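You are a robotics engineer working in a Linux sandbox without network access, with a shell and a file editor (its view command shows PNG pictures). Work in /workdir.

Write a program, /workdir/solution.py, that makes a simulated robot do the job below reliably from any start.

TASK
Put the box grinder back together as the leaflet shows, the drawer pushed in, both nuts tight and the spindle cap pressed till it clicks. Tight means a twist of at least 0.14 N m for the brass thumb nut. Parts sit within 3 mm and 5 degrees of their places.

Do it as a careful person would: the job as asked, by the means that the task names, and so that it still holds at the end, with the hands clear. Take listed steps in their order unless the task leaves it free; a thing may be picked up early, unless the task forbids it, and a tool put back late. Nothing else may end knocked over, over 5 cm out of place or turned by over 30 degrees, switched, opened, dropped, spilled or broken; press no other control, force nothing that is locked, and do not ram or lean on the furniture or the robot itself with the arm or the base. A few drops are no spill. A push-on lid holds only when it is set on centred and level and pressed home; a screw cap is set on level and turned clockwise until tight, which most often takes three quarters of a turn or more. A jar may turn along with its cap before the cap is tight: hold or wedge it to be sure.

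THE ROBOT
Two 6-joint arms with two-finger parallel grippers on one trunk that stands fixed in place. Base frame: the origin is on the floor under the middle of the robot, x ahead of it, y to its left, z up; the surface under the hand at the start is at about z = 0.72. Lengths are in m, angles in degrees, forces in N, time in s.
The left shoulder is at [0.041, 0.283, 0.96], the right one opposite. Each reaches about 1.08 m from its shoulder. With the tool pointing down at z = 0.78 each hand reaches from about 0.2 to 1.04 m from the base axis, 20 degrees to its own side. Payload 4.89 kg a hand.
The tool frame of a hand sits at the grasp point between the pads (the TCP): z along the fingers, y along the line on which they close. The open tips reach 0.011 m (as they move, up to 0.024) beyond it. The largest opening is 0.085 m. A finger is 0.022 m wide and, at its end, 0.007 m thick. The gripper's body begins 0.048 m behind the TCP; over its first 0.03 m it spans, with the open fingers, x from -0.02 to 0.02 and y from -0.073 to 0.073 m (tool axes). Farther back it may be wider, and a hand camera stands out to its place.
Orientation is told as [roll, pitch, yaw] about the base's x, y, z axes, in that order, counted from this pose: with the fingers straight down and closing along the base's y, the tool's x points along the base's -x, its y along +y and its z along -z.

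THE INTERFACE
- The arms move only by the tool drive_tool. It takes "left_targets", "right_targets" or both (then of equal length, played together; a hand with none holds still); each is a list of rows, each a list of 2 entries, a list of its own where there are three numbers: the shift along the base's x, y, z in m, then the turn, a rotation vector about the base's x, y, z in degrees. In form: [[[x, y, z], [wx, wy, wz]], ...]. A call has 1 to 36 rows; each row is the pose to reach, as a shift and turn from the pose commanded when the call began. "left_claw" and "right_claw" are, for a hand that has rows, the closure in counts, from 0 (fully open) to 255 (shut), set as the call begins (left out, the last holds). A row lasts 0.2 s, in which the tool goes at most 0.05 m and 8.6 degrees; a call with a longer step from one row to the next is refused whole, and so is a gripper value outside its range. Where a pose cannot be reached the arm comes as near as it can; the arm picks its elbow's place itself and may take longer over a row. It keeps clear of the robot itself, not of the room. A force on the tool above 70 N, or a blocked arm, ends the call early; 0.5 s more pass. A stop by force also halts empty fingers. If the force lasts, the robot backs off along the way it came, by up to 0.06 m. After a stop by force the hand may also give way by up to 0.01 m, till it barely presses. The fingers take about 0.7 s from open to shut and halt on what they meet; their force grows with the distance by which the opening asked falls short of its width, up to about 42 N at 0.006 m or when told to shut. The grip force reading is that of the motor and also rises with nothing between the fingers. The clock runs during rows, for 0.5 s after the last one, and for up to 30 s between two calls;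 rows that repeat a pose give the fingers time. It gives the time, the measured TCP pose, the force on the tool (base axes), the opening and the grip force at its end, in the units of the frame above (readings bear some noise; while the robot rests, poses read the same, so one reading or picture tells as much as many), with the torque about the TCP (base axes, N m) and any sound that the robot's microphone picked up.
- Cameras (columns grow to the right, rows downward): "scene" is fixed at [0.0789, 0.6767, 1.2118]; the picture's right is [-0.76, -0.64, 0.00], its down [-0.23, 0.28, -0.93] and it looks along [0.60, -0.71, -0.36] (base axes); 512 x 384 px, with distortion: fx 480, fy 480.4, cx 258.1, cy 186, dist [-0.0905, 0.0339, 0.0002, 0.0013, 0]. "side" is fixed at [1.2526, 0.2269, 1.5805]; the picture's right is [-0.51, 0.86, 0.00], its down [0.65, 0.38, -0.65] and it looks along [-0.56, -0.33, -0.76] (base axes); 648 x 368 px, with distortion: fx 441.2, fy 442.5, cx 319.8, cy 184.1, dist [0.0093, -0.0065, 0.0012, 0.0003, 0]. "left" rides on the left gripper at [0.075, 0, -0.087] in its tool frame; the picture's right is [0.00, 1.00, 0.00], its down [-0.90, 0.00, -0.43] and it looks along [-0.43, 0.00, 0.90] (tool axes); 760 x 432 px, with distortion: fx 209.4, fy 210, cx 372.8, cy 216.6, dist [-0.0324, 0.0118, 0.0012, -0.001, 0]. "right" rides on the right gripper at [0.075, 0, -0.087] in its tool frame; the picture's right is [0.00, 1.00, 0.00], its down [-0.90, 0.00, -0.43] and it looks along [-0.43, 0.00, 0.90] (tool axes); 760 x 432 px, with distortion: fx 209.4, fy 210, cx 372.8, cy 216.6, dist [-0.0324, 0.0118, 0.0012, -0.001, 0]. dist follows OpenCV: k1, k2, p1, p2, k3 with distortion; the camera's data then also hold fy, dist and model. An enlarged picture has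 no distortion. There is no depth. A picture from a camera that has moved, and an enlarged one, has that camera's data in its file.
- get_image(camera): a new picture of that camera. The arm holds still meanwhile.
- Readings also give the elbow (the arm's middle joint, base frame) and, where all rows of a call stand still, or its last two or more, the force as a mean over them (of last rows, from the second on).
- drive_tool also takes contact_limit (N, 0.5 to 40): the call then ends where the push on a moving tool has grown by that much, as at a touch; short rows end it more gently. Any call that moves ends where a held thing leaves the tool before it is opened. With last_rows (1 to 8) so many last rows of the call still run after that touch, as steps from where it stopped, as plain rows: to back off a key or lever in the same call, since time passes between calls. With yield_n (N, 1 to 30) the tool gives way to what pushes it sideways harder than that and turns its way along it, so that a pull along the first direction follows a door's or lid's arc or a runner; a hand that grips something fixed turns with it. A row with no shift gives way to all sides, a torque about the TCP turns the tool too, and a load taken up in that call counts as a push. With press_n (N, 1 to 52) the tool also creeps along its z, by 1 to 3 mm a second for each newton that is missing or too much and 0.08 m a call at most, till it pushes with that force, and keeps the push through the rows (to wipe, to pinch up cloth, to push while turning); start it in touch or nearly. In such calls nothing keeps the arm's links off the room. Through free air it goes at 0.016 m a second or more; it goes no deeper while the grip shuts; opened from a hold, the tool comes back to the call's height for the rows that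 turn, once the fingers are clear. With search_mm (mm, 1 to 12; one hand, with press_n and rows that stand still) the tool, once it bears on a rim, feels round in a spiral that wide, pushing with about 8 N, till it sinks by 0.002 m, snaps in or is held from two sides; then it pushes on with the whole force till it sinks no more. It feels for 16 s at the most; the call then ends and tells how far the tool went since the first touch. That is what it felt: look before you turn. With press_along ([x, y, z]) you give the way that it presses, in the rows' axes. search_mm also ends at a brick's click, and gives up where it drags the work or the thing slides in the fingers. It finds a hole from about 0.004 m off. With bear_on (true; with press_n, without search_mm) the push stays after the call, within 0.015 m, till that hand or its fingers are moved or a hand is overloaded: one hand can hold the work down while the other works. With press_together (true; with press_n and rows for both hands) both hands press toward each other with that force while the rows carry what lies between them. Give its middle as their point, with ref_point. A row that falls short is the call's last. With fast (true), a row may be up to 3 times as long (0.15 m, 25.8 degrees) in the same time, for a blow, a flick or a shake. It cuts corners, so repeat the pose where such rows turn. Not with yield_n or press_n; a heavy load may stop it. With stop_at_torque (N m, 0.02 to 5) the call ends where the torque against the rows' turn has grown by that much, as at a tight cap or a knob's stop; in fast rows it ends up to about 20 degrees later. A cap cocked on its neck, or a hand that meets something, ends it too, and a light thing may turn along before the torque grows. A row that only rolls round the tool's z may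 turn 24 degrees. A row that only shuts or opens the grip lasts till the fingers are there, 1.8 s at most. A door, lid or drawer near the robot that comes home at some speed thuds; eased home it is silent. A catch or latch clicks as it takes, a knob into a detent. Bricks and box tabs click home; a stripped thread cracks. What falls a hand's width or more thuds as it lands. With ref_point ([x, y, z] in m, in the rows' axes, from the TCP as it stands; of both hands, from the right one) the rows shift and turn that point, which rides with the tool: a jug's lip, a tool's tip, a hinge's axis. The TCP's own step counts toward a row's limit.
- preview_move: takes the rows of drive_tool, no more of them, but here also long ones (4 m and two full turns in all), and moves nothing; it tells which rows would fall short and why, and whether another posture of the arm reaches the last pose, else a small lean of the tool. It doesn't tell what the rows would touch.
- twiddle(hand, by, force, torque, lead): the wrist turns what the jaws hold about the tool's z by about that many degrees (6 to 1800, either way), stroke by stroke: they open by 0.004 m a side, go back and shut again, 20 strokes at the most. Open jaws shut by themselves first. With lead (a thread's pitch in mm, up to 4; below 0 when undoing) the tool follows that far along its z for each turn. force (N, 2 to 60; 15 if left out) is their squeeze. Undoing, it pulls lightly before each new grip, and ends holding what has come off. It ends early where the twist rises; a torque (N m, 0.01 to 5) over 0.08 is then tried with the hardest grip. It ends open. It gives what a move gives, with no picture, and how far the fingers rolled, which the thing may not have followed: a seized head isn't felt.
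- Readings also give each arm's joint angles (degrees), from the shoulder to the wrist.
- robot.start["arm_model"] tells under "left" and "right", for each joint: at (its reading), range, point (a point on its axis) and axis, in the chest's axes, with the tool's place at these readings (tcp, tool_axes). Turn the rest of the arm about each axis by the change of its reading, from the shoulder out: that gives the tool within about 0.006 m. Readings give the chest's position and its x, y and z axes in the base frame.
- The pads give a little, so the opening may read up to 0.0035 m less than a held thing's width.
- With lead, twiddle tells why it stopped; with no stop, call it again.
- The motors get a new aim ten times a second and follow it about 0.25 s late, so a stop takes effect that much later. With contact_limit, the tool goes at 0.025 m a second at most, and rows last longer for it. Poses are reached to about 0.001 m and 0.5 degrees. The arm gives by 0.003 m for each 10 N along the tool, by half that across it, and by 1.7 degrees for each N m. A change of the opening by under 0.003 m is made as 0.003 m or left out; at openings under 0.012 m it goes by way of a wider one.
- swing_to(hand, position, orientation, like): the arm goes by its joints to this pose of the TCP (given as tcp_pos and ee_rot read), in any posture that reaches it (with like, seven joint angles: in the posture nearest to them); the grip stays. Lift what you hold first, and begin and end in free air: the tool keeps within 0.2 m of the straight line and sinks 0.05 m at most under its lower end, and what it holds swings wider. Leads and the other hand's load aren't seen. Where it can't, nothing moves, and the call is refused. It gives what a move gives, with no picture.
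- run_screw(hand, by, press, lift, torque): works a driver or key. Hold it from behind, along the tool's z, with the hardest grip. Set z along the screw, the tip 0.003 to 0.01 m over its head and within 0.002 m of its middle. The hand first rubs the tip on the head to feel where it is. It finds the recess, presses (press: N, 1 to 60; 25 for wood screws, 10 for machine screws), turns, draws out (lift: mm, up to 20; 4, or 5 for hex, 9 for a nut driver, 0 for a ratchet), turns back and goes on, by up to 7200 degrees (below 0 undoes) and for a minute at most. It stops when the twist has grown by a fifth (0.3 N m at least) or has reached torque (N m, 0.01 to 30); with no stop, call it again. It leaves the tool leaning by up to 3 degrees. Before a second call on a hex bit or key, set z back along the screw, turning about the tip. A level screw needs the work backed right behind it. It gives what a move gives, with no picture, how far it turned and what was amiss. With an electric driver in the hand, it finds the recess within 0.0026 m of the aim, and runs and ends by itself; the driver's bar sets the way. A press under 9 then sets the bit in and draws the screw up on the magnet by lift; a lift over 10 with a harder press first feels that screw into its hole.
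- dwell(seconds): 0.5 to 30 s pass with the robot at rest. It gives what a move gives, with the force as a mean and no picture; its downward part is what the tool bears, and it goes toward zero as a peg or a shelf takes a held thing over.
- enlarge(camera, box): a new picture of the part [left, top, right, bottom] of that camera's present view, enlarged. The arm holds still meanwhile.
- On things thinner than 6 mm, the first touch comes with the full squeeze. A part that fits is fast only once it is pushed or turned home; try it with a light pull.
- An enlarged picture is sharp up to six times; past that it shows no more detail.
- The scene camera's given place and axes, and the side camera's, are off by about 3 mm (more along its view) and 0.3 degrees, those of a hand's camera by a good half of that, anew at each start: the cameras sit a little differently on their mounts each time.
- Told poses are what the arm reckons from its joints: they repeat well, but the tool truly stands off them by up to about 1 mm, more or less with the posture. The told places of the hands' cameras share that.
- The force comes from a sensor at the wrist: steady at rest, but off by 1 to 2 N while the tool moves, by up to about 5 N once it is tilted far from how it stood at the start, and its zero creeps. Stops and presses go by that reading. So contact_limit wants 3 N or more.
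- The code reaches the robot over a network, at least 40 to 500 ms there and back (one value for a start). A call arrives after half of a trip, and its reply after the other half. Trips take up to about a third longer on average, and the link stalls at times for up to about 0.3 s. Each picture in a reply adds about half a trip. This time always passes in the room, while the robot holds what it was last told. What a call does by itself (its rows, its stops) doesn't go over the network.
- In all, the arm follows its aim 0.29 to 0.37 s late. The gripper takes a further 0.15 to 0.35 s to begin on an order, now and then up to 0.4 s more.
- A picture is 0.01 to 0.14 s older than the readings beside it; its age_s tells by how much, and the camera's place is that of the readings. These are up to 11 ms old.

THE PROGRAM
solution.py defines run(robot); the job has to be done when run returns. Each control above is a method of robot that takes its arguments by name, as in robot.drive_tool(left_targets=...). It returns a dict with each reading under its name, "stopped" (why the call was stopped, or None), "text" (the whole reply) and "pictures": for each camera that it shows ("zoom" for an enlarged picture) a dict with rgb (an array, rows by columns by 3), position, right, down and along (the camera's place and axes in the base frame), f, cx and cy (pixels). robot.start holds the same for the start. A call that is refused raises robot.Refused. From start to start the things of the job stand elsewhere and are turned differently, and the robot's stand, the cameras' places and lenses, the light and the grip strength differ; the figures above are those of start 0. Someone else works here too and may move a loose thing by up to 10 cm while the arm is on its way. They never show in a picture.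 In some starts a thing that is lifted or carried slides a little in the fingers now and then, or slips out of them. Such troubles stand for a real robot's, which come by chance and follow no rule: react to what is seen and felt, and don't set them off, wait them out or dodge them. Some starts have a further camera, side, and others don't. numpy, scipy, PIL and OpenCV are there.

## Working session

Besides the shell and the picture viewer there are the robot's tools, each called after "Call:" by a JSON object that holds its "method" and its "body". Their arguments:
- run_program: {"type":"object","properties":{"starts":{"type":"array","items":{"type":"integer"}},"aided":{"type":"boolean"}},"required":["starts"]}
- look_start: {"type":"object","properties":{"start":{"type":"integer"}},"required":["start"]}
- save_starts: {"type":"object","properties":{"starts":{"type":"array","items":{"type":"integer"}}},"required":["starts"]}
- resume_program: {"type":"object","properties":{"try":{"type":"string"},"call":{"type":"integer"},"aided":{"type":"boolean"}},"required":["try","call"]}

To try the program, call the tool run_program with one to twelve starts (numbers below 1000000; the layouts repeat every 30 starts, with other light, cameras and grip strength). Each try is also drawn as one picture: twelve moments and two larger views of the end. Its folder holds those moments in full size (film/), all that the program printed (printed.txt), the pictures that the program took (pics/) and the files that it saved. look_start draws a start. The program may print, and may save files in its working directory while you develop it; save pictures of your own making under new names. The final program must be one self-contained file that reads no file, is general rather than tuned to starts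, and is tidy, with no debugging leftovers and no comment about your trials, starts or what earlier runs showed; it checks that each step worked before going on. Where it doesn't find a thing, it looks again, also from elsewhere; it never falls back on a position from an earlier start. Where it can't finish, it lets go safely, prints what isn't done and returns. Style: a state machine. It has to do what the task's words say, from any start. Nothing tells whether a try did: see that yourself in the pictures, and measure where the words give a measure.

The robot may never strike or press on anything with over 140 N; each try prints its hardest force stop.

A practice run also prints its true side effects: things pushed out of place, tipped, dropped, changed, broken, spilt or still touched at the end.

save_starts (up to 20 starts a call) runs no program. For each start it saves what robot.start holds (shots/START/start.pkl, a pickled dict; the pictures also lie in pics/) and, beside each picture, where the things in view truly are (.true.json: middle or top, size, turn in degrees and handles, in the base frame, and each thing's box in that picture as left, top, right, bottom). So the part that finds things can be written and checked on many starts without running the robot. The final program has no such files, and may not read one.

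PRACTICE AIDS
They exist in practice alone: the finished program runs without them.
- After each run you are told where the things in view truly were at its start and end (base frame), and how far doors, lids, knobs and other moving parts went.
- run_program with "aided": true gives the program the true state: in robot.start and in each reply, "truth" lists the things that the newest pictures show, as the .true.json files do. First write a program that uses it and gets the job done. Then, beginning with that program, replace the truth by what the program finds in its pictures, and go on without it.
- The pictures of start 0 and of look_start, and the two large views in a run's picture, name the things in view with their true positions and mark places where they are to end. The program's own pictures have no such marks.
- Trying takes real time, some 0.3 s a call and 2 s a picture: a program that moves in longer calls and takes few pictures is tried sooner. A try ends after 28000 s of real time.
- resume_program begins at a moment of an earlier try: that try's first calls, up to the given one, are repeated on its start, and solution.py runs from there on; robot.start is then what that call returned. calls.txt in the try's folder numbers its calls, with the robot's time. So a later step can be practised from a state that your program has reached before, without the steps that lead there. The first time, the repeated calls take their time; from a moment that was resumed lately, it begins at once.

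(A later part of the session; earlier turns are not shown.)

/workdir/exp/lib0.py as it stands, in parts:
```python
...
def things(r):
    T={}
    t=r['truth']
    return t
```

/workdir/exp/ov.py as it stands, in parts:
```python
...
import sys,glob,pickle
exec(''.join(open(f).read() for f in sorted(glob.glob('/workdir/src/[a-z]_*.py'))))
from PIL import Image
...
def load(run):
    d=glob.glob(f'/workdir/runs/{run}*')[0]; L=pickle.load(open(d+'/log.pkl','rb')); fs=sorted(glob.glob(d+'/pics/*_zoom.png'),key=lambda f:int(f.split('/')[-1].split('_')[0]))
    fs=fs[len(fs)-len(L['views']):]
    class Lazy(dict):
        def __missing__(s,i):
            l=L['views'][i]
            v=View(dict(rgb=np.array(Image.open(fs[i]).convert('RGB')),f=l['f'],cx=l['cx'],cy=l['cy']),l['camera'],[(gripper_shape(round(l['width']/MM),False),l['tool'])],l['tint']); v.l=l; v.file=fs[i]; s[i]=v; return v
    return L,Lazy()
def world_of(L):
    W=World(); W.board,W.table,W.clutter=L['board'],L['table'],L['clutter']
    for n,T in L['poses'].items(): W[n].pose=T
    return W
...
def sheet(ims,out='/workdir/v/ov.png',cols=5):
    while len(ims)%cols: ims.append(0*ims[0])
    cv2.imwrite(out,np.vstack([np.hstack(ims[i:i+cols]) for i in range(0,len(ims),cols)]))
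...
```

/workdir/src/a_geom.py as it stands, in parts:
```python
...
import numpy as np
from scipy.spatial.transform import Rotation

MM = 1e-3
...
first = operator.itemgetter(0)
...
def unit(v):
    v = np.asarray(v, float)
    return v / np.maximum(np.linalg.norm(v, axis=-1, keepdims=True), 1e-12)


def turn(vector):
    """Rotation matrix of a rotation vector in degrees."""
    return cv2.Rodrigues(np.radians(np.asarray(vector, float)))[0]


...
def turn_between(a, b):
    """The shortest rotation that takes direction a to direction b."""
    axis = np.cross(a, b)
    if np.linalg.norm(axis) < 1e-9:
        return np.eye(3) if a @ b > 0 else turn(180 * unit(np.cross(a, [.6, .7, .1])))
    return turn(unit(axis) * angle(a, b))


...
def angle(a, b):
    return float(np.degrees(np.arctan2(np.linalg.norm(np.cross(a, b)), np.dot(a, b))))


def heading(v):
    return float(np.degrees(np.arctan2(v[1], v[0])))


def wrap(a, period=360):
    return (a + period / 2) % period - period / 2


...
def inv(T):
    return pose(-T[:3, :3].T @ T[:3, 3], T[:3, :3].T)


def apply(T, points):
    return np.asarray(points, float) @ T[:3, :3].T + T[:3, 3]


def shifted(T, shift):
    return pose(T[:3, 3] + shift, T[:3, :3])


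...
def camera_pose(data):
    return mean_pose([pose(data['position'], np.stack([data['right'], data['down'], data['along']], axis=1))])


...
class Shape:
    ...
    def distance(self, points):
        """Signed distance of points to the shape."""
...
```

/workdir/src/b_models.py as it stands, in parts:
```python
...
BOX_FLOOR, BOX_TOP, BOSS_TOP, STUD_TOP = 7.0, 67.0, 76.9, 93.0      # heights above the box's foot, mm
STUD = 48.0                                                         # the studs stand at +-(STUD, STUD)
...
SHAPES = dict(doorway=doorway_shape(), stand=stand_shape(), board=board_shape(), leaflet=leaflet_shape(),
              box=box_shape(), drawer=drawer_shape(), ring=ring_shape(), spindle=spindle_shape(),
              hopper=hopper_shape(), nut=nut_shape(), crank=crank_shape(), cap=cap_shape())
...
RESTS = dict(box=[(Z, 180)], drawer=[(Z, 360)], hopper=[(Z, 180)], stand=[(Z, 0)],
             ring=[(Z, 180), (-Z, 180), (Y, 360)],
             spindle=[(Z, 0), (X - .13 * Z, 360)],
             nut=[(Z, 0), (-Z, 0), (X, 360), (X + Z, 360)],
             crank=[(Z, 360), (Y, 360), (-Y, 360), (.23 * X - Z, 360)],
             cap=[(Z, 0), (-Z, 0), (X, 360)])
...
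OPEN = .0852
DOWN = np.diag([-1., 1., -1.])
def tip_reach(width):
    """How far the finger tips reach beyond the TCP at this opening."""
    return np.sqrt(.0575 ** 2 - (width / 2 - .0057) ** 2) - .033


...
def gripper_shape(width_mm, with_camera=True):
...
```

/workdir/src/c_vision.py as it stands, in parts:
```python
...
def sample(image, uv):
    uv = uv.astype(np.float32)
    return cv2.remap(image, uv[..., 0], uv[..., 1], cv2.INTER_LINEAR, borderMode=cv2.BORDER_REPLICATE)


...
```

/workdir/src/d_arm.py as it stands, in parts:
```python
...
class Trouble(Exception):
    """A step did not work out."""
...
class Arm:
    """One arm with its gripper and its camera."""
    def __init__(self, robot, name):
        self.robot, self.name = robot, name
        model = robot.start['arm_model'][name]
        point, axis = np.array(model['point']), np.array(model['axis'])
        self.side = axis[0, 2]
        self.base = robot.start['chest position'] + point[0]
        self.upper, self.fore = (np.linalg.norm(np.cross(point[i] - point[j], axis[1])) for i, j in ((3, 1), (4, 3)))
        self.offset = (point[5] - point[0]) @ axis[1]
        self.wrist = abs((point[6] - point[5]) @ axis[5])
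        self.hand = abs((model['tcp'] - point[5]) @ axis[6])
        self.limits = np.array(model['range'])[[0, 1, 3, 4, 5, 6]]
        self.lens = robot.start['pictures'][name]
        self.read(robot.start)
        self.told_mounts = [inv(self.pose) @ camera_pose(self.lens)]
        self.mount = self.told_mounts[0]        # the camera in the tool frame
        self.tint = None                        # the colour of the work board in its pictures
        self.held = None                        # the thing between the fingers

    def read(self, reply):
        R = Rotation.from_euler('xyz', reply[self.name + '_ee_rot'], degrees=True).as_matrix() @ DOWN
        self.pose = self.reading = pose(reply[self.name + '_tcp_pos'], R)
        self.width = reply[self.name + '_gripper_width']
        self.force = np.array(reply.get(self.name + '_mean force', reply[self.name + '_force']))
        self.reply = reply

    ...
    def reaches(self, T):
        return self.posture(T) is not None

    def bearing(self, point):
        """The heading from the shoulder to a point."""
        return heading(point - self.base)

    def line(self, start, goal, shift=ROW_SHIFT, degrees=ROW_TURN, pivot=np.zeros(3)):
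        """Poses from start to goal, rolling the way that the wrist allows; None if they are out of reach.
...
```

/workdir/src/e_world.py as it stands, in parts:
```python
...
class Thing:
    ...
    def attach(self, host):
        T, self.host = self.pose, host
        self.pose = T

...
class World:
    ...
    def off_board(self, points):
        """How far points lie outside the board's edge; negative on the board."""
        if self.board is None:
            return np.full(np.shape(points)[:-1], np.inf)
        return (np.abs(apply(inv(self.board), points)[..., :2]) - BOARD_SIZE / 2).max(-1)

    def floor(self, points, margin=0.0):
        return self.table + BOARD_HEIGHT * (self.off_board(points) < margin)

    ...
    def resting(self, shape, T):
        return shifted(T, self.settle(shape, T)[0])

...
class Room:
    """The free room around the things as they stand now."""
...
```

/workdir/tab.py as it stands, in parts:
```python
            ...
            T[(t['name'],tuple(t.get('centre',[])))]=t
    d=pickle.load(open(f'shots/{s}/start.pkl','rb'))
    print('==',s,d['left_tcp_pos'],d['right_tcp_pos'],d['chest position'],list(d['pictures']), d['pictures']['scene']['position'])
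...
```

```bash
cd /workdir && cat > src/h_plan.py <<'EOF'


# ---------------------------------------------------------------- planning grips and places

Grip = collections.namedtuple('Grip', 'point width spins depth cost')
Hold = collections.namedtuple('Hold', 'tool width cost')
Seat = collections.namedtuple('Seat', 'places yaws way entry lead lean')

# Where a part may be pinched: a point and the width there, the turns of the closing line about the part's z,
# and how far the finger tips reach past the point (mm, degrees).
GRIPS = dict(box=[Grip((0, 0, 73.5), 55.7, [a + b for a in (0, 180) for b in range(-45, 46, 15)], 4.5, 0)],
             drawer=[Grip((0, -17, 28), 70, (90, 270), 12, 0)],
             ring=[Grip((0, 0, 16), 40, range(0, 180, 15), 4, 0), Grip((0, 0, 10), 40, (90,), 4, 2)],
             spindle=[Grip((0, 0, 40), 13, (0,), 6, 0)],
             hopper=[Grip((0, 0, 38), 17, (0,), 5.5, 0)],
             nut=[Grip((0, 0, 9), 21.8, (0,), 5, 0), Grip((0, 0, 6), 21.8, (0,), 3, 2)],
             crank=[Grip((0, 0, 7.5), 17.8, (0, 180), 5, 0), Grip((72, 0, 18), 22, range(0, 360, 15), 6, 2)],
             cap=[Grip((0, 0, 6), 18, (0,), 3.5, 0)])
LOOKS_ALIKE = dict(box=360, drawer=360, ring=180, spindle=15, hopper=180, nut=15, crank=360, cap=15)    # after this turn

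# Where a part belongs in the box's frame, at which turns, and the way in; how far out it first touches and how far
# out it is clear of everything (mm); how much the tool may lean from the part's axis while it is put in (degrees).
SEATS = dict(drawer=Seat([(0, -20.7, BOX_FLOOR)], (0,), Y, 97, 108, 25),
             ring=Seat([(0, 0, BOX_TOP)], (0, 180), -Z, 10, 36, 20),
             spindle=Seat([(0, 0, 58)], range(0, 360, 15), -Z, 20, 45, 62),
             hopper=Seat([(0, 0, 77)], (45, 225), -Z, 36, 82, 20),
             nut=Seat([(STUD, STUD, 80), (-STUD, -STUD, 80)], range(0, 360, 15), -Z, 13, 50, 4),
             crank=Seat([(0, 0, 120)], (0,), -Z, 25, 42, 20),
             cap=Seat([(0, 0, 135)], range(0, 360, 15), -Z, 10, 32, 20))
MOST_TILT = 62          # of the tool, from pointing down
APPROACH, LIFT = .045, .03


class Goal:
    """A place for a part, in the frame of its host if it has one, and the way out from there."""

    def __init__(self, host, placing, out, cost=0.0):
        self.host, self.placing, self.out, self.cost = host, placing, out, cost

    def pose(self, share=0.0):
        T = shifted(self.placing, share * self.out)
        return self.host.pose @ T if self.host else T


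def opening_for(width):
    return min(OPEN, width + .012)


@functools.lru_cache(None)
def holds_of(kind):
    """The poses of the tool in a part's frame at which it can pinch the part, the handiest first."""
    holds = []
    for grip in GRIPS[kind]:
        leans = (0, 10, -10, 20, -20) if kind in ('box', 'drawer', 'hopper') else range(-180, 180, 15)
        for spin, lean, side, share in itertools.product(grip.spins, leans, (0, 4, -4), (1, .6, .2)):
            R = turn(spin * Z) @ turn(lean * Y) @ DOWN
            tcp = np.array(grip.point) * MM + R @ [side * MM, 0, grip.depth * share * MM - tip_reach(grip.width * MM)]
            cost = grip.cost + abs(lean) / 40 + abs(side) / 4 + 2 * (1 - share)
            holds.append(Hold(pose(tcp, R), grip.width * MM, cost + (kind == 'ring') * abs(wrap(spin, 180)) / 60))
    return sorted(holds, key=lambda hold: hold.cost)


def fits_between_pads(shape, hold):
    points = apply(inv(hold.tool), shape.skin)
    return all(gripper_shape(round(width / MM)).distance(points).min() > .7 * MM
               for width in (hold.width + .003, opening_for(hold.width)))


def can_seat(kind, tool):
    """Whether a part can be put in with the tool at this pose in its frame."""
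    on_axis = dict(nut=1.5, crank=20).get(kind, np.inf) * MM
    return angle(tool[:3, 2], -Z) < SEATS[kind].lean and np.hypot(*tool[:2, 3]) < on_axis


class Planner:
    def __init__(self, world, arms):
        self.world, self.arms = world, arms

    # ------------------------------------------------------------ places

    def seats(self, thing):
        """The poses in which a part may be let go on the box."""
        seat, box = SEATS[thing.kind], self.world['box']
        if thing.kind == 'drawer':
            return [Goal(box, pose(MM * (seat.places[0] - out * seat.way + 1.2 * Z)), MM * (out - seat.lead) * seat.way, (out - 30) / 5)
                    for out in range(30, 47, 2)]
        taken = [t.placing[:3, 3] for t in self.world.things.values() if t.kind == thing.kind and t.host is box and t is not thing]
        places = [p for p in np.array(seat.places) * MM if all(np.linalg.norm(p - q) > .03 for q in taken)]
        return [Goal(box, pose(p, turn(yaw * Z)), -seat.way * seat.lead * MM) for p in places for yaw in seat.yaws]

    def plan_of_others(self, thing):
        """Where the other things stand, seen from above."""
        points = Room(self.world, [thing] + [t for t in self.world.things.values() if t.host is thing]).points
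        return np.unique(np.round(points[points[:, 2] < self.world.table + .2, :2] / .006), axis=0) * .006

    def level_spots(self, radius, rim):
        """Places on the board, or on the table within some distance of its near edge, with this much level room."""
        x, y = np.mgrid[-.15 - rim:.15:.015, -.3:.301:.015].reshape(2, -1)
        spots = apply(self.world.board, np.stack([x, y, 0 * x], 1))
        spots = spots[np.abs(self.world.off_board(spots)) > radius]
        spots[:, 2] = self.world.floor(spots)
        return spots

    def free_spot(self, thing):
        """A roomy place to set a part down, which both arms reach easily."""
        spots = self.level_spots(thing.shape.radius + .012, thing.shape.radius + .07)
        room = cKDTree(self.plan_of_others(thing)).query(spots[:, :2])[0]
        stretch = np.max([np.linalg.norm((spots - arm.base)[:, :2], axis=1) for arm in self.arms], axis=0)
        return spots[np.argmax(np.minimum(room, .16) - np.maximum(stretch - .76, 0) - .1 * stretch)]

    def rests(self, thing, upright):
        """Poses in which to set a part down for a new grip: upright, or on its side with its top toward the robot."""
        spot, shape, goals = self.free_spot(thing), thing.shape, []
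        if upright:
            attitudes = [(turn(yaw * Z), 0) for yaw in range(0, 360, 15)] if thing.kind != 'spindle' else []
        else:
            sides = [turn_between(unit(up), Z) for up, _ in RESTS[thing.kind] if abs(up[2]) < .5]
            flips = (0, 180) if LOOKS_ALIKE[thing.kind] <= 180 else (0,)
            attitudes = [(turn((180 + yaw - heading(R[:, 2])) * Z) @ R @ turn(flip * Z), abs(yaw) / 30)
                         for R in sides for flip in flips for yaw in range(-90, 91, 15)]
        for R, cost in attitudes:
            T = self.world.resting(shape, pose(spot - R @ shape.middle, R))
            goals += [Goal(None, shifted(T, drop * MM * Z), LIFT * Z, cost + drop / 2) for drop in (0, 1.5, 3, 4.5)]
        return goals

    def workable(self, B, others):
        """Whether the drawer has a free way into the box at this pose, and the arms reach the places of all parts."""
        todo = [t for t in self.world.things.values() if t.kind in SEATS and not t.done and t.pose is not None]
        if self.world['drawer'] in todo:
            x, y = ((others - B[:2, 3]) @ B[:2, :2]).T
            if ((np.abs(x) < .062) & (y < 0) & (y > -.195)).any():
                return False
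        for thing in todo:
            seat = SEATS[thing.kind]
            arm = min(self.arms, key=lambda arm: np.linalg.norm(thing.middle - arm.base))
            for place in seat.places:
                point = apply(B, MM * (place - seat.lead * seat.way + GRIPS[thing.kind][0].point)) + .025 * Z
                if not arm.reaches(pose(point + .01 * unit(point - arm.base), turn(arm.bearing(point) * Z) @ DOWN)):
                    return False
        return True

    def box_suits(self):
        box = self.world['box']
        loose = [t for t in self.world.things.values() if t.host is box or t.kind in ('box', 'drawer')]
        return self.workable(box.pose, Room(self.world, loose).points[:, :2])

    def box_places(self, most=6):
        """Poses of the box that suit the rest of the work, the least change first."""
        world, box = self.world, self.world['box']
        others = self.plan_of_others(box)
        in_the_way = Room(world, [t for t in world.things.values() if t.host is box or t.kind in ('box', 'drawer')]).points[::3, :2]
        spots = np.vstack([box.pose[:3, 3], self.level_spots(.066, .1)])
        spots = spots[cKDTree(others).query(spots[:, :2])[0] > .085]
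        yaws = np.arange(-180, 180, 15)
        costs = (np.linalg.norm(spots - box.pose[:3, 3], axis=1) / .04 + 6 * (world.off_board(spots) > 0))[:, None] + np.abs(yaws) / 90
        corners = np.array(list(itertools.product((-.0617, .0617), (-.0617, .0617), (0,))))
        goals = []
        for i, j in zip(*np.unravel_index(np.argsort(costs, axis=None), costs.shape)):
            B = pose(spots[i], turn((heading(box.pose[:3, 0]) + yaws[j]) * Z))
            beside = np.linalg.norm(np.maximum(np.abs((others - B[:2, 3]) @ B[:2, :2]) - .0617, 0), axis=1).min()
            if np.ptp(world.floor(apply(B, corners))) == 0 and beside > .022 and self.workable(B, in_the_way):
                goals.append(Goal(None, B, .01 * Z, costs[i, j] + max(0, .05 - beside) / .01))
                if len(goals) >= 20 * most:
                    break
        return sorted(goals, key=lambda goal: goal.cost)[:most]

    def choices(self, thing):
        """Lists of goals for a thing: its own places, then places where it can be gripped anew."""
        if thing.kind == 'box':
            yield self.box_places()
        else:
            yield self.seats(thing)
            yield self.rests(thing, upright=True)
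            yield self.rests(thing, upright=False)

    # ------------------------------------------------------------ grips

    def strain(self, arm, T, width):
        """How awkward a tool pose is for the arm; inf if it is out of reach or too low."""
        tilt = angle(T[:3, 2], -Z)
        if tilt > MOST_TILT:
            return np.inf
        hull = gripper_shape(round(width / MM)).hull
        points = apply(T, hull)
        if (points[:, 2] - self.world.floor(points, .002) < MM + .05 * (tip_reach(width) - hull[:, 2])).any():
            return np.inf
        posture = arm.posture(shifted(T, .006 * unit(T[:3, 3] - arm.base)))
        if posture is None or abs(posture[0][5]) > 160:
            return np.inf
        return (tilt / 35) ** 2 + abs(posture[0][5]) / 150

    def easiest(self, room, arm, width, options):
        """Of some options (item, cost, tool poses, wanted clearance), the cheapest free one and its cost."""
        strained = [(cost + self.strain(arm, poses[0], width), item, poses, wanted) for item, cost, poses, wanted in options]
        best = np.inf, None
        for cost, item, poses, wanted in sorted(strained, key=first):
            if cost >= best[0]:
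                break
            gap = np.inf
            for T in poses:
                gap = min(gap, room.gap(arm, T, opening_for(width), .012) if gap > MM else 0)
            if gap > MM:
                best = min(best, (cost + max(0, wanted - gap) / .003, item), key=first)
        return best

    def best_goal(self, room, arm, thing, tool, width, goals):
        """The goal to which a part is most easily brought with the tool at this pose in its frame, and the cost."""
        options = [(goal, goal.cost, [goal.pose(s) @ tool for s in (0, 1, .5)], 0 if goal.host else .01)
                   for goal in goals if not goal.host or can_seat(thing.kind, tool)]
        return self.easiest(room, arm, width, options)

    def best_pick(self, room, arm, thing, hold):
        """The look-alike pose of a part at which a hold is most easily taken, and the cost."""
        T = thing.pose
        if LOOKS_ALIKE[thing.kind] < 90:
            T = T @ pose(R=turn(heading(T[2, :3]) * Z))
        options = []
        for spin in range(0, 360, LOOKS_ALIKE[thing.kind]):
            alike = T @ pose(R=turn(spin * Z))
            tool = alike @ hold.tool
            ways = (0 * Z, -APPROACH * tool[:3, 2], -APPROACH / 2 * tool[:3, 2], LIFT * Z)
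            options.append((alike, 0, [shifted(tool, way) for way in ways], .01))
        return self.easiest(room, arm, hold.width, options)

    def plan_pick(self, thing, shunned=()):
        """The arm, the hold and the thing's look-alike pose for a pick that brings the work furthest."""
        room, picks = Room(self.world, [thing] + [t for t in self.world.things.values() if t.host is thing]), {}
        for goals in self.choices(thing):
            best = np.inf, None
            for (i, hold), arm in itertools.product(enumerate(holds_of(thing.kind)), self.arms):
                cost = hold.cost + 2 * np.linalg.norm(thing.middle - arm.base) + 3 * shunned.count((arm, i))
                if cost >= best[0] or not goals:
                    continue
                if (arm, i) not in picks:
                    picks[arm, i] = self.best_pick(room, arm, thing, hold)
                cost += picks[arm, i][0]
                if cost < best[0] and fits_between_pads(thing.shape, hold):
                    cost += self.best_goal(room, arm, thing, hold.tool, hold.width, goals)[0]
                    best = min(best, (cost, (arm, i, picks[arm, i][1])), key=first)
            if best[1]:
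                return best[1]
        raise Trouble(f'there is no way to take hold of the {thing.name}')

    def plan_place(self, arm, may_seat=True):
        """Where to bring the held thing, as it now sits between the pads."""
        thing = arm.held
        room = Room(self.world, [thing] + [t for t in self.world.things.values() if t.host is thing])
        for goals in self.choices(thing):
            goal = self.best_goal(room, arm, thing, inv(thing.placing), arm.width, [g for g in goals if may_seat or not g.host])[1]
            if goal:
                return goal
        raise Trouble(f'there is no place for the {thing.name}')
EOF
sed -i 's/^from scipy.spatial.transform import Rotation/from scipy.spatial import cKDTree\nfrom scipy.spatial.transform import Rotation/' src/a_geom.py
cat > exp/pl.py <<'EOF'
# offline planner test on dumped worlds
import sys,time; runs=sys.argv[1:]; exec(open('/workdir/exp/ov.py').read().split("if __name__")[0])
def PS(T): return f'({T[0,3]*1e3:.0f} {T[1,3]*1e3:.0f} {T[2,3]*1e3:.1f} y{heading(T[:3,0]):.0f} t{angle(T[:3,2],Z):.0f})'
class R: pass
for run in runs:
    L,V=load(run); W=world_of(L); r=R(); r.start=pickle.load(open(f'/workdir/shots/{int(run.split("start")[1])%30}/start.pkl','rb'))
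    if run.endswith('55'): W['box'].pose=W['box'].pose@pose(R=turn(180*Z))
    arms=[Arm(r,'left'),Arm(r,'right')]; P=Planner(W,arms); print('==',run,'box',PS(W['box'].pose),'suits',P.box_suits())
    for name in (['box'] if not P.box_suits() else [])+['drawer','ring','spindle','hopper','first nut','second nut','crank','cap']:
        t=W[name]
        for k in range(4):
            t0=time.time()
            try:
                arm,i,T=P.plan_pick(t); h=holds_of(t.kind)[i]; t.pose=T; arm.pose=T@h.tool; arm.width=h.width; tp=angle(arm.pose[:3,2],-Z); t.attach(arm); arm.held=t
                g=P.plan_place(arm)
            except Trouble as e: print('   !!',e); break
            arm.pose=g.pose()@h.tool
            print(f'{name:10s} {PS(T):32s} {arm.name:5s} hold {i:3d} c{h.cost:.1f} lean {angle(h.tool[:3,2],-Z):.0f} tilt {tp:.0f}->{angle(arm.pose[:3,2],-Z):.0f}','seat' if g.host else 'rest',PS(g.placing),f'c{g.cost:.1f} {time.time()-t0:.1f}s')
            t.attach(g.host); arm.held=None
            if name=='drawer' and g.host: t.placing=pose(np.array(SEATS['drawer'].places[0])*MM)
            if g.host or name=='box': t.done=name!='box'; break
            t.pose=W.resting(t.shape,t.pose)
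EOF
python3 exp/pl.py 013_start30 013_start35 013_start49 013_start55
```

```text
== 013_start30 box (676 -42 729.2 y-23 t0) suits False
box        (676 -42 729.2 y-23 t0)          right hold   6 c0.0 lean 0 tilt 0->0 rest (659 -44 728.8 y-23 t0) c0.4 1.0s
drawer     (558 -186 727.6 y-88 t10)        right hold   0 c0.0 lean 0 tilt 10->0 seat (0 -61 8.2 y0 t0) c2.0 1.6s
ring       (557 205 725.2 y-66 t16)         left  hold   0 c0.0 lean 0 tilt 16->0 seat (0 0 67.0 y0 t0) c0.0 0.2s
spindle    (877 -106 718.9 y16 t0)          right hold   0 c0.0 lean 0 tilt 0->0 seat (0 0 58.0 y45 t0) c0.0 0.0s
hopper     (774 275 729.0 y0 t0)            left  hold   0 c0.0 lean 0 tilt 0->0 seat (0 0 77.0 y45 t0) c0.0 0.0s
first nut  (671 -264 729.5 y5 t0)           right hold   0 c0.0 lean 0 tilt 0->0 seat (48 48 80.0 y45 t0) c0.0 0.1s
second nut (676 -199 729.7 y12 t0)          right hold   0 c0.0 lean 0 tilt 0->0 seat (-48 -48 80.0 y45 t0) c0.0 0.1s
crank      (847 -335 728.0 y73 t83)         right hold 2222 c5.0 lean 90 tilt 17->15 rest (460 67 730.8 y-90 t90) c0.0 1.6s
crank      (460 67 730.8 y-90 t90)          left  hold 1081 c4.1 lean 45 tilt 45->45 rest (463 63 719.8 y-120 t0) c0.0 5.1s
crank      (463 63 719.8 y-120 t0)          left  hold   0 c0.0 lean 0 tilt 0->0 seat (0 0 120.0 y0 t0) c0.0 0.1s
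cap        (783 -274 729.3 y-5 t0)          right hold   0 c0.0 lean 0 tilt 0->0 seat (0 0 135.0 y45 t0) c0.0 0.0s
== 013_start35 box (823 107 729.7 y145 t0) suits False
box        (823 107 729.7 y145 t0)          left  hold   7 c0.0 lean 0 tilt 0->0 rest (766 96 729.6 y-95 t0) c2.8 10.8s
drawer     (751 -65 729.2 y-89 t0)          right hold   0 c0.0 lean 0 tilt 0->0 seat (0 -61 8.2 y0 t0) c2.0 1.5s
ring       (718 273 729.1 y77 t0)           left  hold   0 c0.0 lean 0 tilt 0->0 seat (0 0 67.0 y0 t0) c0.0 0.3s
spindle    (985 76 733.5 y-177 t97)         left  hold 200 c6.0 lean 135 tilt 38->38 rest (576 30 734.1 y45 t97) c1.5 0.8s
spindle    (576 30 734.1 y-135 t97)         right hold  78 c3.0 lean 90 tilt 7->7 rest (588 0 734.1 y180 t97) c0.0 2.0s
spindle    (588 0 734.1 y-180 t97)          right hold  78 c3.0 lean 90 tilt 7->7 rest (588 0 734.1 y180 t97) c0.0 2.3s
spindle    (588 0 734.1 y-180 t97)          right hold  78 c3.0 lean 90 tilt 7->7 rest (588 0 734.1 y180 t97) c0.0 2.4s
hopper     (860 328 729.9 y2 t0)            left  hold   0 c0.0 lean 0 tilt 0->0 seat (0 0 77.0 y45 t0) c0.0 0.0s
first nut  (933 -177 729.5 y12 t0)          right hold   0 c0.0 lean 0 tilt 0->0 seat (48 48 80.0 y105 t0) c0.0 0.1s
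second nut (732 -204 729.2 y1 t0)           right hold   0 c0.0 lean 0 tilt 0->0 seat (-48 -48 80.0 y105 t0) c0.0 0.1s
crank      (831 -279 721.4 y88 t8)          right hold   1 c0.0 lean 0 tilt 8->0 seat (0 0 120.0 y0 t0) c0.0 0.2s
cap        (892 -211 729.0 y9 t0)           right hold   0 c0.0 lean 0 tilt 0->0 seat (0 0 135.0 y120 t0) c0.0 0.0s
== 013_start49 box (789 35 729.5 y122 t0) suits False
box        (789 35 729.5 y122 t0)           left  hold   7 c0.0 lean 0 tilt 0->0 rest (785 31 728.7 y-133 t0) c2.5 17.2s
drawer     (703 -115 729.1 y-90 t0)         right hold   0 c0.0 lean 0 tilt 0->0 seat (0 -61 8.2 y0 t0) c2.0 2.1s
ring       (617 44 727.8 y10 t18)           right hold   0 c0.0 lean 0 tilt 18->0 seat (0 0 67.0 y180 t0) c0.0 0.2s
   !! there is no way to take hold of the spindle
hopper     (825 275 728.9 y-0 t0)           left  hold   0 c0.0 lean 0 tilt 0->0 seat (0 0 77.0 y45 t0) c0.0 0.0s
first nut  (685 -253 729.7 y7 t0)           right hold   0 c0.0 lean 0 tilt 0->0 seat (-48 -48 80.0 y165 t0) c0.0 0.1s
second nut (872 -216 729.1 y12 t0)          right hold   0 c0.0 lean 0 tilt 0->0 seat (48 48 80.0 y165 t0) c0.0 0.1s
crank      (612 -199 728.9 y2 t0)           right hold   0 c0.0 lean 0 tilt 0->0 seat (0 0 120.0 y0 t0) c0.0 0.2s
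cap        (826 -290 728.6 y93 t87)         right hold 127 c4.1 lean 60 tilt 27->60 rest (533 2 721.2 y30 t0) c0.8 2.0s
cap        (533 2 719.7 y-24 t0)            left  hold   0 c0.0 lean 0 tilt 0->0 seat (0 0 135.0 y120 t0) c0.0 0.1s
== 013_start55 box (798 -68 729.7 y-91 t0) suits False
box        (798 -68 729.7 y-91 t0)          left  hold   5 c0.0 lean 0 tilt 0->0 rest (779 -68 727.4 y-46 t0) c3.4 19.0s
drawer     (754 -213 728.8 y-91 t0)         right hold   0 c0.0 lean 0 tilt 0->0 seat (0 -61 8.2 y0 t0) c2.0 0.9s
ring       (678 -3 728.6 y-163 t0)          left  hold   6 c0.5 lean 0 tilt 0->0 seat (0 0 67.0 y180 t0) c0.0 0.4s
spindle    (892 -41 728.5 y16 t0)           right hold   1 c0.4 lean 15 tilt 15->15 seat (0 0 58.0 y60 t0) c0.0 0.3s
hopper     (883 174 728.3 y-1 t0)           left  hold   0 c0.0 lean 0 tilt 0->0 seat (0 0 77.0 y45 t0) c0.0 0.0s
first nut  (703 -357 729.6 y-13 t0)         right hold   0 c0.0 lean 0 tilt 0->0 seat (48 48 80.0 y60 t0) c0.0 0.1s
second nut (811 -363 729.4 y-8 t0)          right hold   0 c0.0 lean 0 tilt 0->0 seat (-48 -48 80.0 y60 t0) c0.0 0.0s
crank      (764 -300 728.6 y165 t0)         right hold   1 c0.0 lean 0 tilt 0->0 seat (0 0 120.0 y0 t0) c0.0 0.1s
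cap        (856 -407 735.1 y-176 t180)      right hold 132 c4.2 lean 135 tilt 45->45 rest (598 71 728.9 y0 t90) c0.8 2.7s
cap        (598 71 727.4 y86 t90)           right hold  51 c2.5 lean 30 tilt 60->30 rest (590 71 722.9 y30 t0) c2.2 3.0s
cap        (590 71 718.4 y-22 t0)           left  hold   0 c0.0 lean 0 tilt 0->0 seat (0 0 135.0 y15 t0) c0.0 0.0s
```

```bash
cd /workdir && cat > exp/o2.py <<'EOF'
import sys; exec(open('/workdir/exp/ov.py').read().split("if __name__")[0])
import json
ims=[]
for s in (0,1,3,5,6,8,11,14,17,22,25,28):
    st=pickle.load(open(f'shots/{s}/start.pkl','rb')); x,y=np.meshgrid(np.arange(.2,1.2,.004),np.arange(-.7,.7,.004),indexing='ij'); P=np.stack([x,y,0*x+.72],-1)
    out=np.zeros(x.shape+(3,),np.uint8)
    for c in ('left','right'):
        d=st['pictures'][c]; C=camera_pose(d); q=(P-C[:3,3])@C[:3,:3]; uv=q[...,:2]/q[...,2:]; r2=(uv**2).sum(-1,keepdims=True); uv=uv*(1+d['dist'][0]*r2+d['dist'][1]*r2**2)*d['f']+[d['cx'],d['cy']]
        im=sample(d['rgb'],uv); m=(y>0)==(c=='left'); out[m]=im[m]
    out=np.ascontiguousarray(out[::-1,::-1,::-1])
    for xx in (.3,.4,.5): r=int((1.2-xx)/.004); cv2.line(out,(0,r),(12,r),(0,255,255)); cv2.line(out,(170,r),(180,r),(0,255,255))
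    cv2.putText(out,str(s),(3,12),0,.5,(0,0,255),1); ims.append(out)
sheet(ims,cols=4)
EOF
python3 exp/o2.py
```

```text
(no output)
```

View /workdir/v/ov.png

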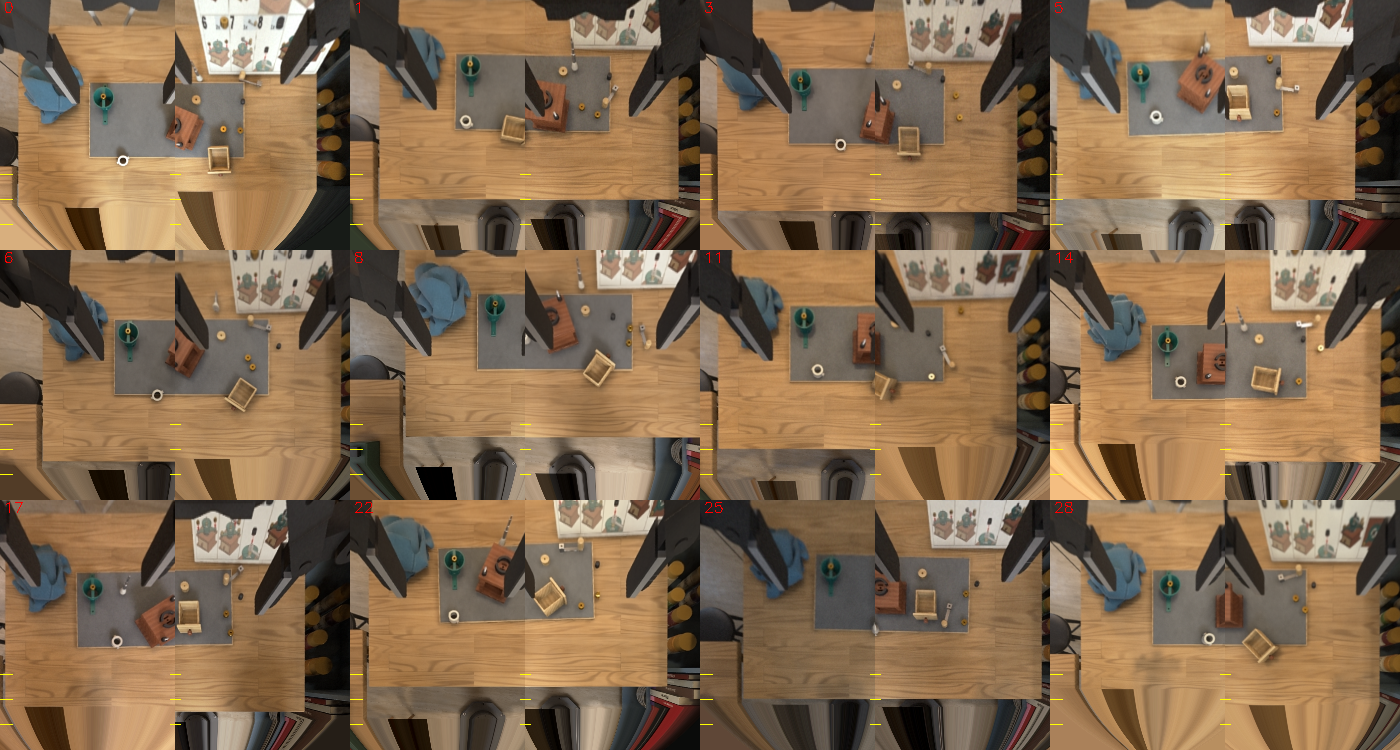

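```bash
cd /workdir && python3 - <<'EOF'
def sub(f,a,b,n=1):
    s=open(f).read(); assert s.count(a)>=1,(f,a); open(f,'w').write(s.replace(a,b) if n==0 else s.replace(a,b,n))
sub('src/h_plan.py',"spindle=[Grip((0, 0, 40), 13, (0,), 6, 0)],","spindle=[Grip((0, 0, 40), 13, (0,), 6, 0), Grip((0, 0, 45), 13, (0,), 5, .5)],")
sub('src/h_plan.py','''                if not arm.reaches(pose(point + .01 * unit(point - arm.base), turn(arm.bearing(point) * Z) @ DOWN)):
                    return False
''','''                if np.hypot(*(point - arm.base)[:2]) > arm.range_at(round(point[2], 2)) - .01:
                    return False
''')
sub('src/d_arm.py','''    def bearing(self, point):''','''    @functools.lru_cache(None)
    def range_at(self, height):
        """How far from the shoulder the tool gets at this height when it points down."""
        return max(d for d in np.arange(.4, 1.2, .005) if self.reaches(pose([self.base[0] + d, self.base[1], height], DOWN)))

    def bearing(self, point):''')
EOF
python3 exp/pl.py 013_start35 013_start49 013_start55 | grep "box\|spindle"
```

```text
== 013_start35 box (823 107 729.7 y145 t0) suits False
box        (823 107 729.7 y145 t0)          left  hold   7 c0.0 lean 0 tilt 0->0 rest (766 96 729.6 y-95 t0) c2.8 10.6s
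spindle    (985 76 733.5 y-177 t97)         left  hold 383 c6.0 lean 135 tilt 38->38 rest (576 30 734.1 y45 t97) c1.5 1.6s
spindle    (576 30 734.1 y-135 t97)         right hold 203 c3.8 lean 60 tilt 37->60 seat (0 0 58.0 y30 t0) c0.0 3.4s
== 013_start49 box (789 35 729.5 y122 t0) suits False
box        (789 35 729.5 y122 t0)           left  hold   7 c0.0 lean 0 tilt 0->0 rest (785 31 728.7 y-133 t0) c2.5 16.0s
   !! there is no way to take hold of the spindle
== 013_start55 box (798 -68 729.7 y-91 t0) suits False
box        (798 -68 729.7 y-91 t0)          left  hold   5 c0.0 lean 0 tilt 0->0 rest (779 -68 727.4 y-46 t0) c3.4 18.0s
spindle    (892 -41 728.5 y16 t0)           right hold   1 c0.4 lean 15 tilt 15->15 seat (0 0 58.0 y60 t0) c0.0 0.3s
```

```bash
cd /workdir && cat > exp/pl2.py <<'EOF'
import sys,time,cProfile,pstats; exec(open('/workdir/exp/ov.py').read().split("if __name__")[0])
class R: pass
L,V=load('013_start49'); W=world_of(L); r=R(); r.start=pickle.load(open(f'/workdir/shots/19/start.pkl','rb'))
arms=[Arm(r,'left'),Arm(r,'right')]; P=Planner(W,arms)
pr=cProfile.Profile(); pr.enable(); P.plan_pick(W['box']); pr.disable(); pstats.Stats(pr).sort_stats('cumtime').print_stats(12)
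t=W['spindle']; room=Room(W,[t]); T=t.pose@pose(R=turn(heading(t.pose[2,:3])*Z))
for i,h in enumerate(holds_of('spindle')):
  for spin in(0,180):
    tool=T@pose(R=turn(spin*Z))@h.tool; tilt=angle(tool[:3,2],-Z)
    if 10<tilt<60 and tool[0,2]>0 and P.strain(arms[0],tool,h.width)<9: print(i,round(h.cost,1),spin,round(tilt),fits_between_pads(t.shape,h),[round(room.gap(arms[0],shifted(tool,w),.025)*1e3) for w in (0*Z,-.045*tool[:3,2],.03*Z)])
EOF
python3 exp/pl2.py | cut -c1-140 | tail -40
```

```text
         3912151 function calls in 17.981 seconds

   Ordered by: cumulative time
   List reduced from 200 to 12 due to restriction <12>

   ncalls  tottime  percall  cumtime  percall filename:lineno(function)
        1    0.029    0.029   17.981   17.981 <string>:1524(plan_pick)
    13621    2.901    0.000   10.631    0.001 <string>:290(distance)
   476880    8.572    0.000    8.572    0.000 {method 'reduce' of 'numpy.ufunc' objects}
      791    0.008    0.000    8.531    0.011 <string>:1362(fits_between_pads)
     1898    0.034    0.000    8.435    0.004 <string>:1491(easiest)
      791    0.003    0.000    8.430    0.011 {built-in method builtins.all}
     2220    0.009    0.000    8.427    0.004 <string>:1364(<genexpr>)
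     6091    0.665    0.000    7.164    0.001 <string>:884(gap)
     6071    0.999    0.000    5.467    0.001 <string>:877(gap_to)
     1260    0.027    0.000    5.279    0.004 <string>:1511(best_pick)
   174759    0.081    0.000    4.957    0.000 {method 'max' of 'numpy.ndarray' objects}


383 6.0 180 38 True [-17, -13, -13]
410 6.5 180 38 True [-18, -11, -16]
```

```bash
cd /workdir && cat > exp/sub.py <<'EOF'
def sub(f,a,b,n=1):
    f=f if '/' in f else [x for x in __import__('glob').glob('/workdir/src/'+f+'_*.py')][0]
    s=open(f).read(); assert s.count(a)>=1,(f,a); assert n==0 or s.count(a)==1,('ambiguous',f,a); open(f,'w').write(s.replace(a,b))
EOF
python3 - <<'EOF'
exec(open('/workdir/exp/sub.py').read())
sub('h','''def fits_between_pads(shape, hold):
    points = apply(inv(hold.tool), shape.skin)
''','''@functools.lru_cache(None)
def fits_between_pads(kind, i):
    hold = holds_of(kind)[i]
    points = apply(inv(hold.tool), SHAPES[kind].skin)
''')
sub('h','abs(posture[0][5]) > 160','abs(posture[0][5]) > 168')
sub('h','''        self.world, self.arms = world, arms
''','''        self.world, self.arms = world, arms
        self.hemmed_in = []     # parts that can't be gripped, perhaps for the box

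    def room_for(self, *things):
        return Room(self.world, [t for t in self.world.things.values() if t in things or t.host in things])

    def loose_parts(self):
        return [t for t in self.world.things.values() if t.kind in SEATS and t.host is None and t.pose is not None]
''')
sub('h',"points = Room(self.world, [thing] + [t for t in self.world.things.values() if t.host is thing]).points","points = self.room_for(thing).points")
sub('h','''        todo = [t for t in self.world.things.values() if t.kind in SEATS and not t.done and t.pose is not None]
        if self.world['drawer'] in todo:''','''        todo = self.loose_parts()
        if any(np.linalg.norm(thing.middle - B[:3, 3]) < .27 for thing in self.hemmed_in):
            return False
        if self.world['drawer'] in todo:''')
sub('h','''        loose = [t for t in self.world.things.values() if t.host is box or t.kind in ('box', 'drawer')]
        return self.workable(box.pose, Room(self.world, loose).points[:, :2])''','''        self.hemmed_in = [thing for thing in self.loose_parts() if not self.can_pick(thing)]
        return self.workable(box.pose, self.room_for(box, self.world['drawer']).points[:, :2])''')
sub('h',"Room(world, [t for t in world.things.values() if t.host is box or t.kind in ('box', 'drawer')]).points[::3, :2]","self.room_for(box, world['drawer']).points[::3, :2]")
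sub('h','''    def plan_pick(self, thing, shunned=()):''','''    def can_pick(self, thing):
        room = self.room_for(thing)
        return any(self.best_pick(room, arm, thing, hold)[1] is not None and fits_between_pads(thing.kind, i)
                   for i, hold in enumerate(holds_of(thing.kind)) for arm in self.arms)

    def plan_pick(self, thing, shunned=()):''')
sub('h',"room, picks = Room(self.world, [thing] + [t for t in self.world.things.values() if t.host is thing]), {}","room, picks = self.room_for(thing), {}")
sub('h',"room = Room(self.world, [thing] + [t for t in self.world.things.values() if t.host is thing])","room = self.room_for(thing)")
sub('h','''        for goals in self.choices(thing):
            best = np.inf, None
''','''        for goals in filter(None, self.choices(thing)):
            best, least = (np.inf, None), min(goal.cost for goal in goals)
''')
sub('h',"if cost >= best[0] or not goals:","if cost + least >= best[0] - .3:")
sub('h',"if cost < best[0] and fits_between_pads(thing.shape, hold):","if cost + least < best[0] and fits_between_pads(thing.kind, i):")
sub('h',"(0, 10, -10, 20, -20) if kind in ('box', 'drawer', 'hopper') else range(-180, 180, 15)","(0, 10, -10, 20, -20) if kind in ('box', 'drawer', 'hopper') else np.arange(-180, 180, 7.5 if kind == 'spindle' else 15)")
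sub('h',"MM * (out - seat.lead) * seat.way, (out - 30) / 5)","MM * (out - seat.lead) * seat.way, (out - 30) / 3)")
EOF
python3 exp/pl.py 013_start30 013_start35 013_start49 013_start55 | grep "box\|spindle\|drawer"
```

```text
== 013_start30 box (676 -42 729.2 y-23 t0) suits False
box        (676 -42 729.2 y-23 t0)          left  hold   2 c0.0 lean 0 tilt 0->0 rest (659 -44 728.8 y-23 t0) c0.4 0.3s
drawer     (558 -186 727.6 y-88 t10)        right hold   0 c0.0 lean 0 tilt 10->0 seat (0 -61 8.2 y0 t0) c3.3 2.7s
spindle    (877 -106 718.9 y16 t0)          right hold   0 c0.0 lean 0 tilt 0->0 seat (0 0 58.0 y45 t0) c0.0 0.0s
== 013_start35 box (823 107 729.7 y145 t0) suits False
box        (823 107 729.7 y145 t0)          left  hold   7 c0.0 lean 0 tilt 0->0 rest (766 96 729.6 y-95 t0) c2.8 1.6s
drawer     (751 -65 729.2 y-89 t0)          right hold   0 c0.0 lean 0 tilt 0->0 seat (0 -61 8.2 y0 t0) c3.3 2.2s
spindle    (985 76 733.5 y-177 t97)         left  hold 771 c6.0 lean 135 tilt 38->38 rest (588 0 734.1 y0 t97) c0.0 2.8s
spindle    (588 0 734.1 y-180 t97)          left  hold 401 c3.8 lean 60 tilt 37->60 seat (0 0 58.0 y150 t0) c0.0 6.9s
== 013_start49 box (789 35 729.5 y122 t0) suits False
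box        (789 35 729.5 y122 t0)           left  hold   7 c0.0 lean 0 tilt 0->0 rest (785 31 728.7 y-133 t0) c2.5 1.5s
drawer     (703 -115 729.1 y-90 t0)         right hold   0 c0.0 lean 0 tilt 0->0 seat (0 -61 8.2 y0 t0) c3.3 3.5s
spindle    (942 35 732.1 y3 t97)            left  hold 803 c6.3 lean 128 tilt 31->30 rest (544 2 733.2 y180 t97) c0.0 2.9s
spindle    (544 2 733.2 y180 t97)           left  hold 401 c3.8 lean 60 tilt 37->60 seat (0 0 58.0 y-165 t0) c0.0 6.5s
== 013_start55 box (798 -68 729.7 y-91 t0) suits False
box        (798 -68 729.7 y-91 t0)          left  hold   5 c0.0 lean 0 tilt 0->0 rest (779 -68 727.4 y-46 t0) c3.4 0.6s
drawer     (754 -213 728.8 y-91 t0)         right hold   0 c0.0 lean 0 tilt 0->0 seat (0 -61 8.2 y0 t0) c3.3 0.9s
spindle    (892 -41 728.5 y16 t0)           right hold   1 c0.2 lean 7 tilt 7->8 seat (0 0 58.0 y60 t0) c0.0 0.1s
```

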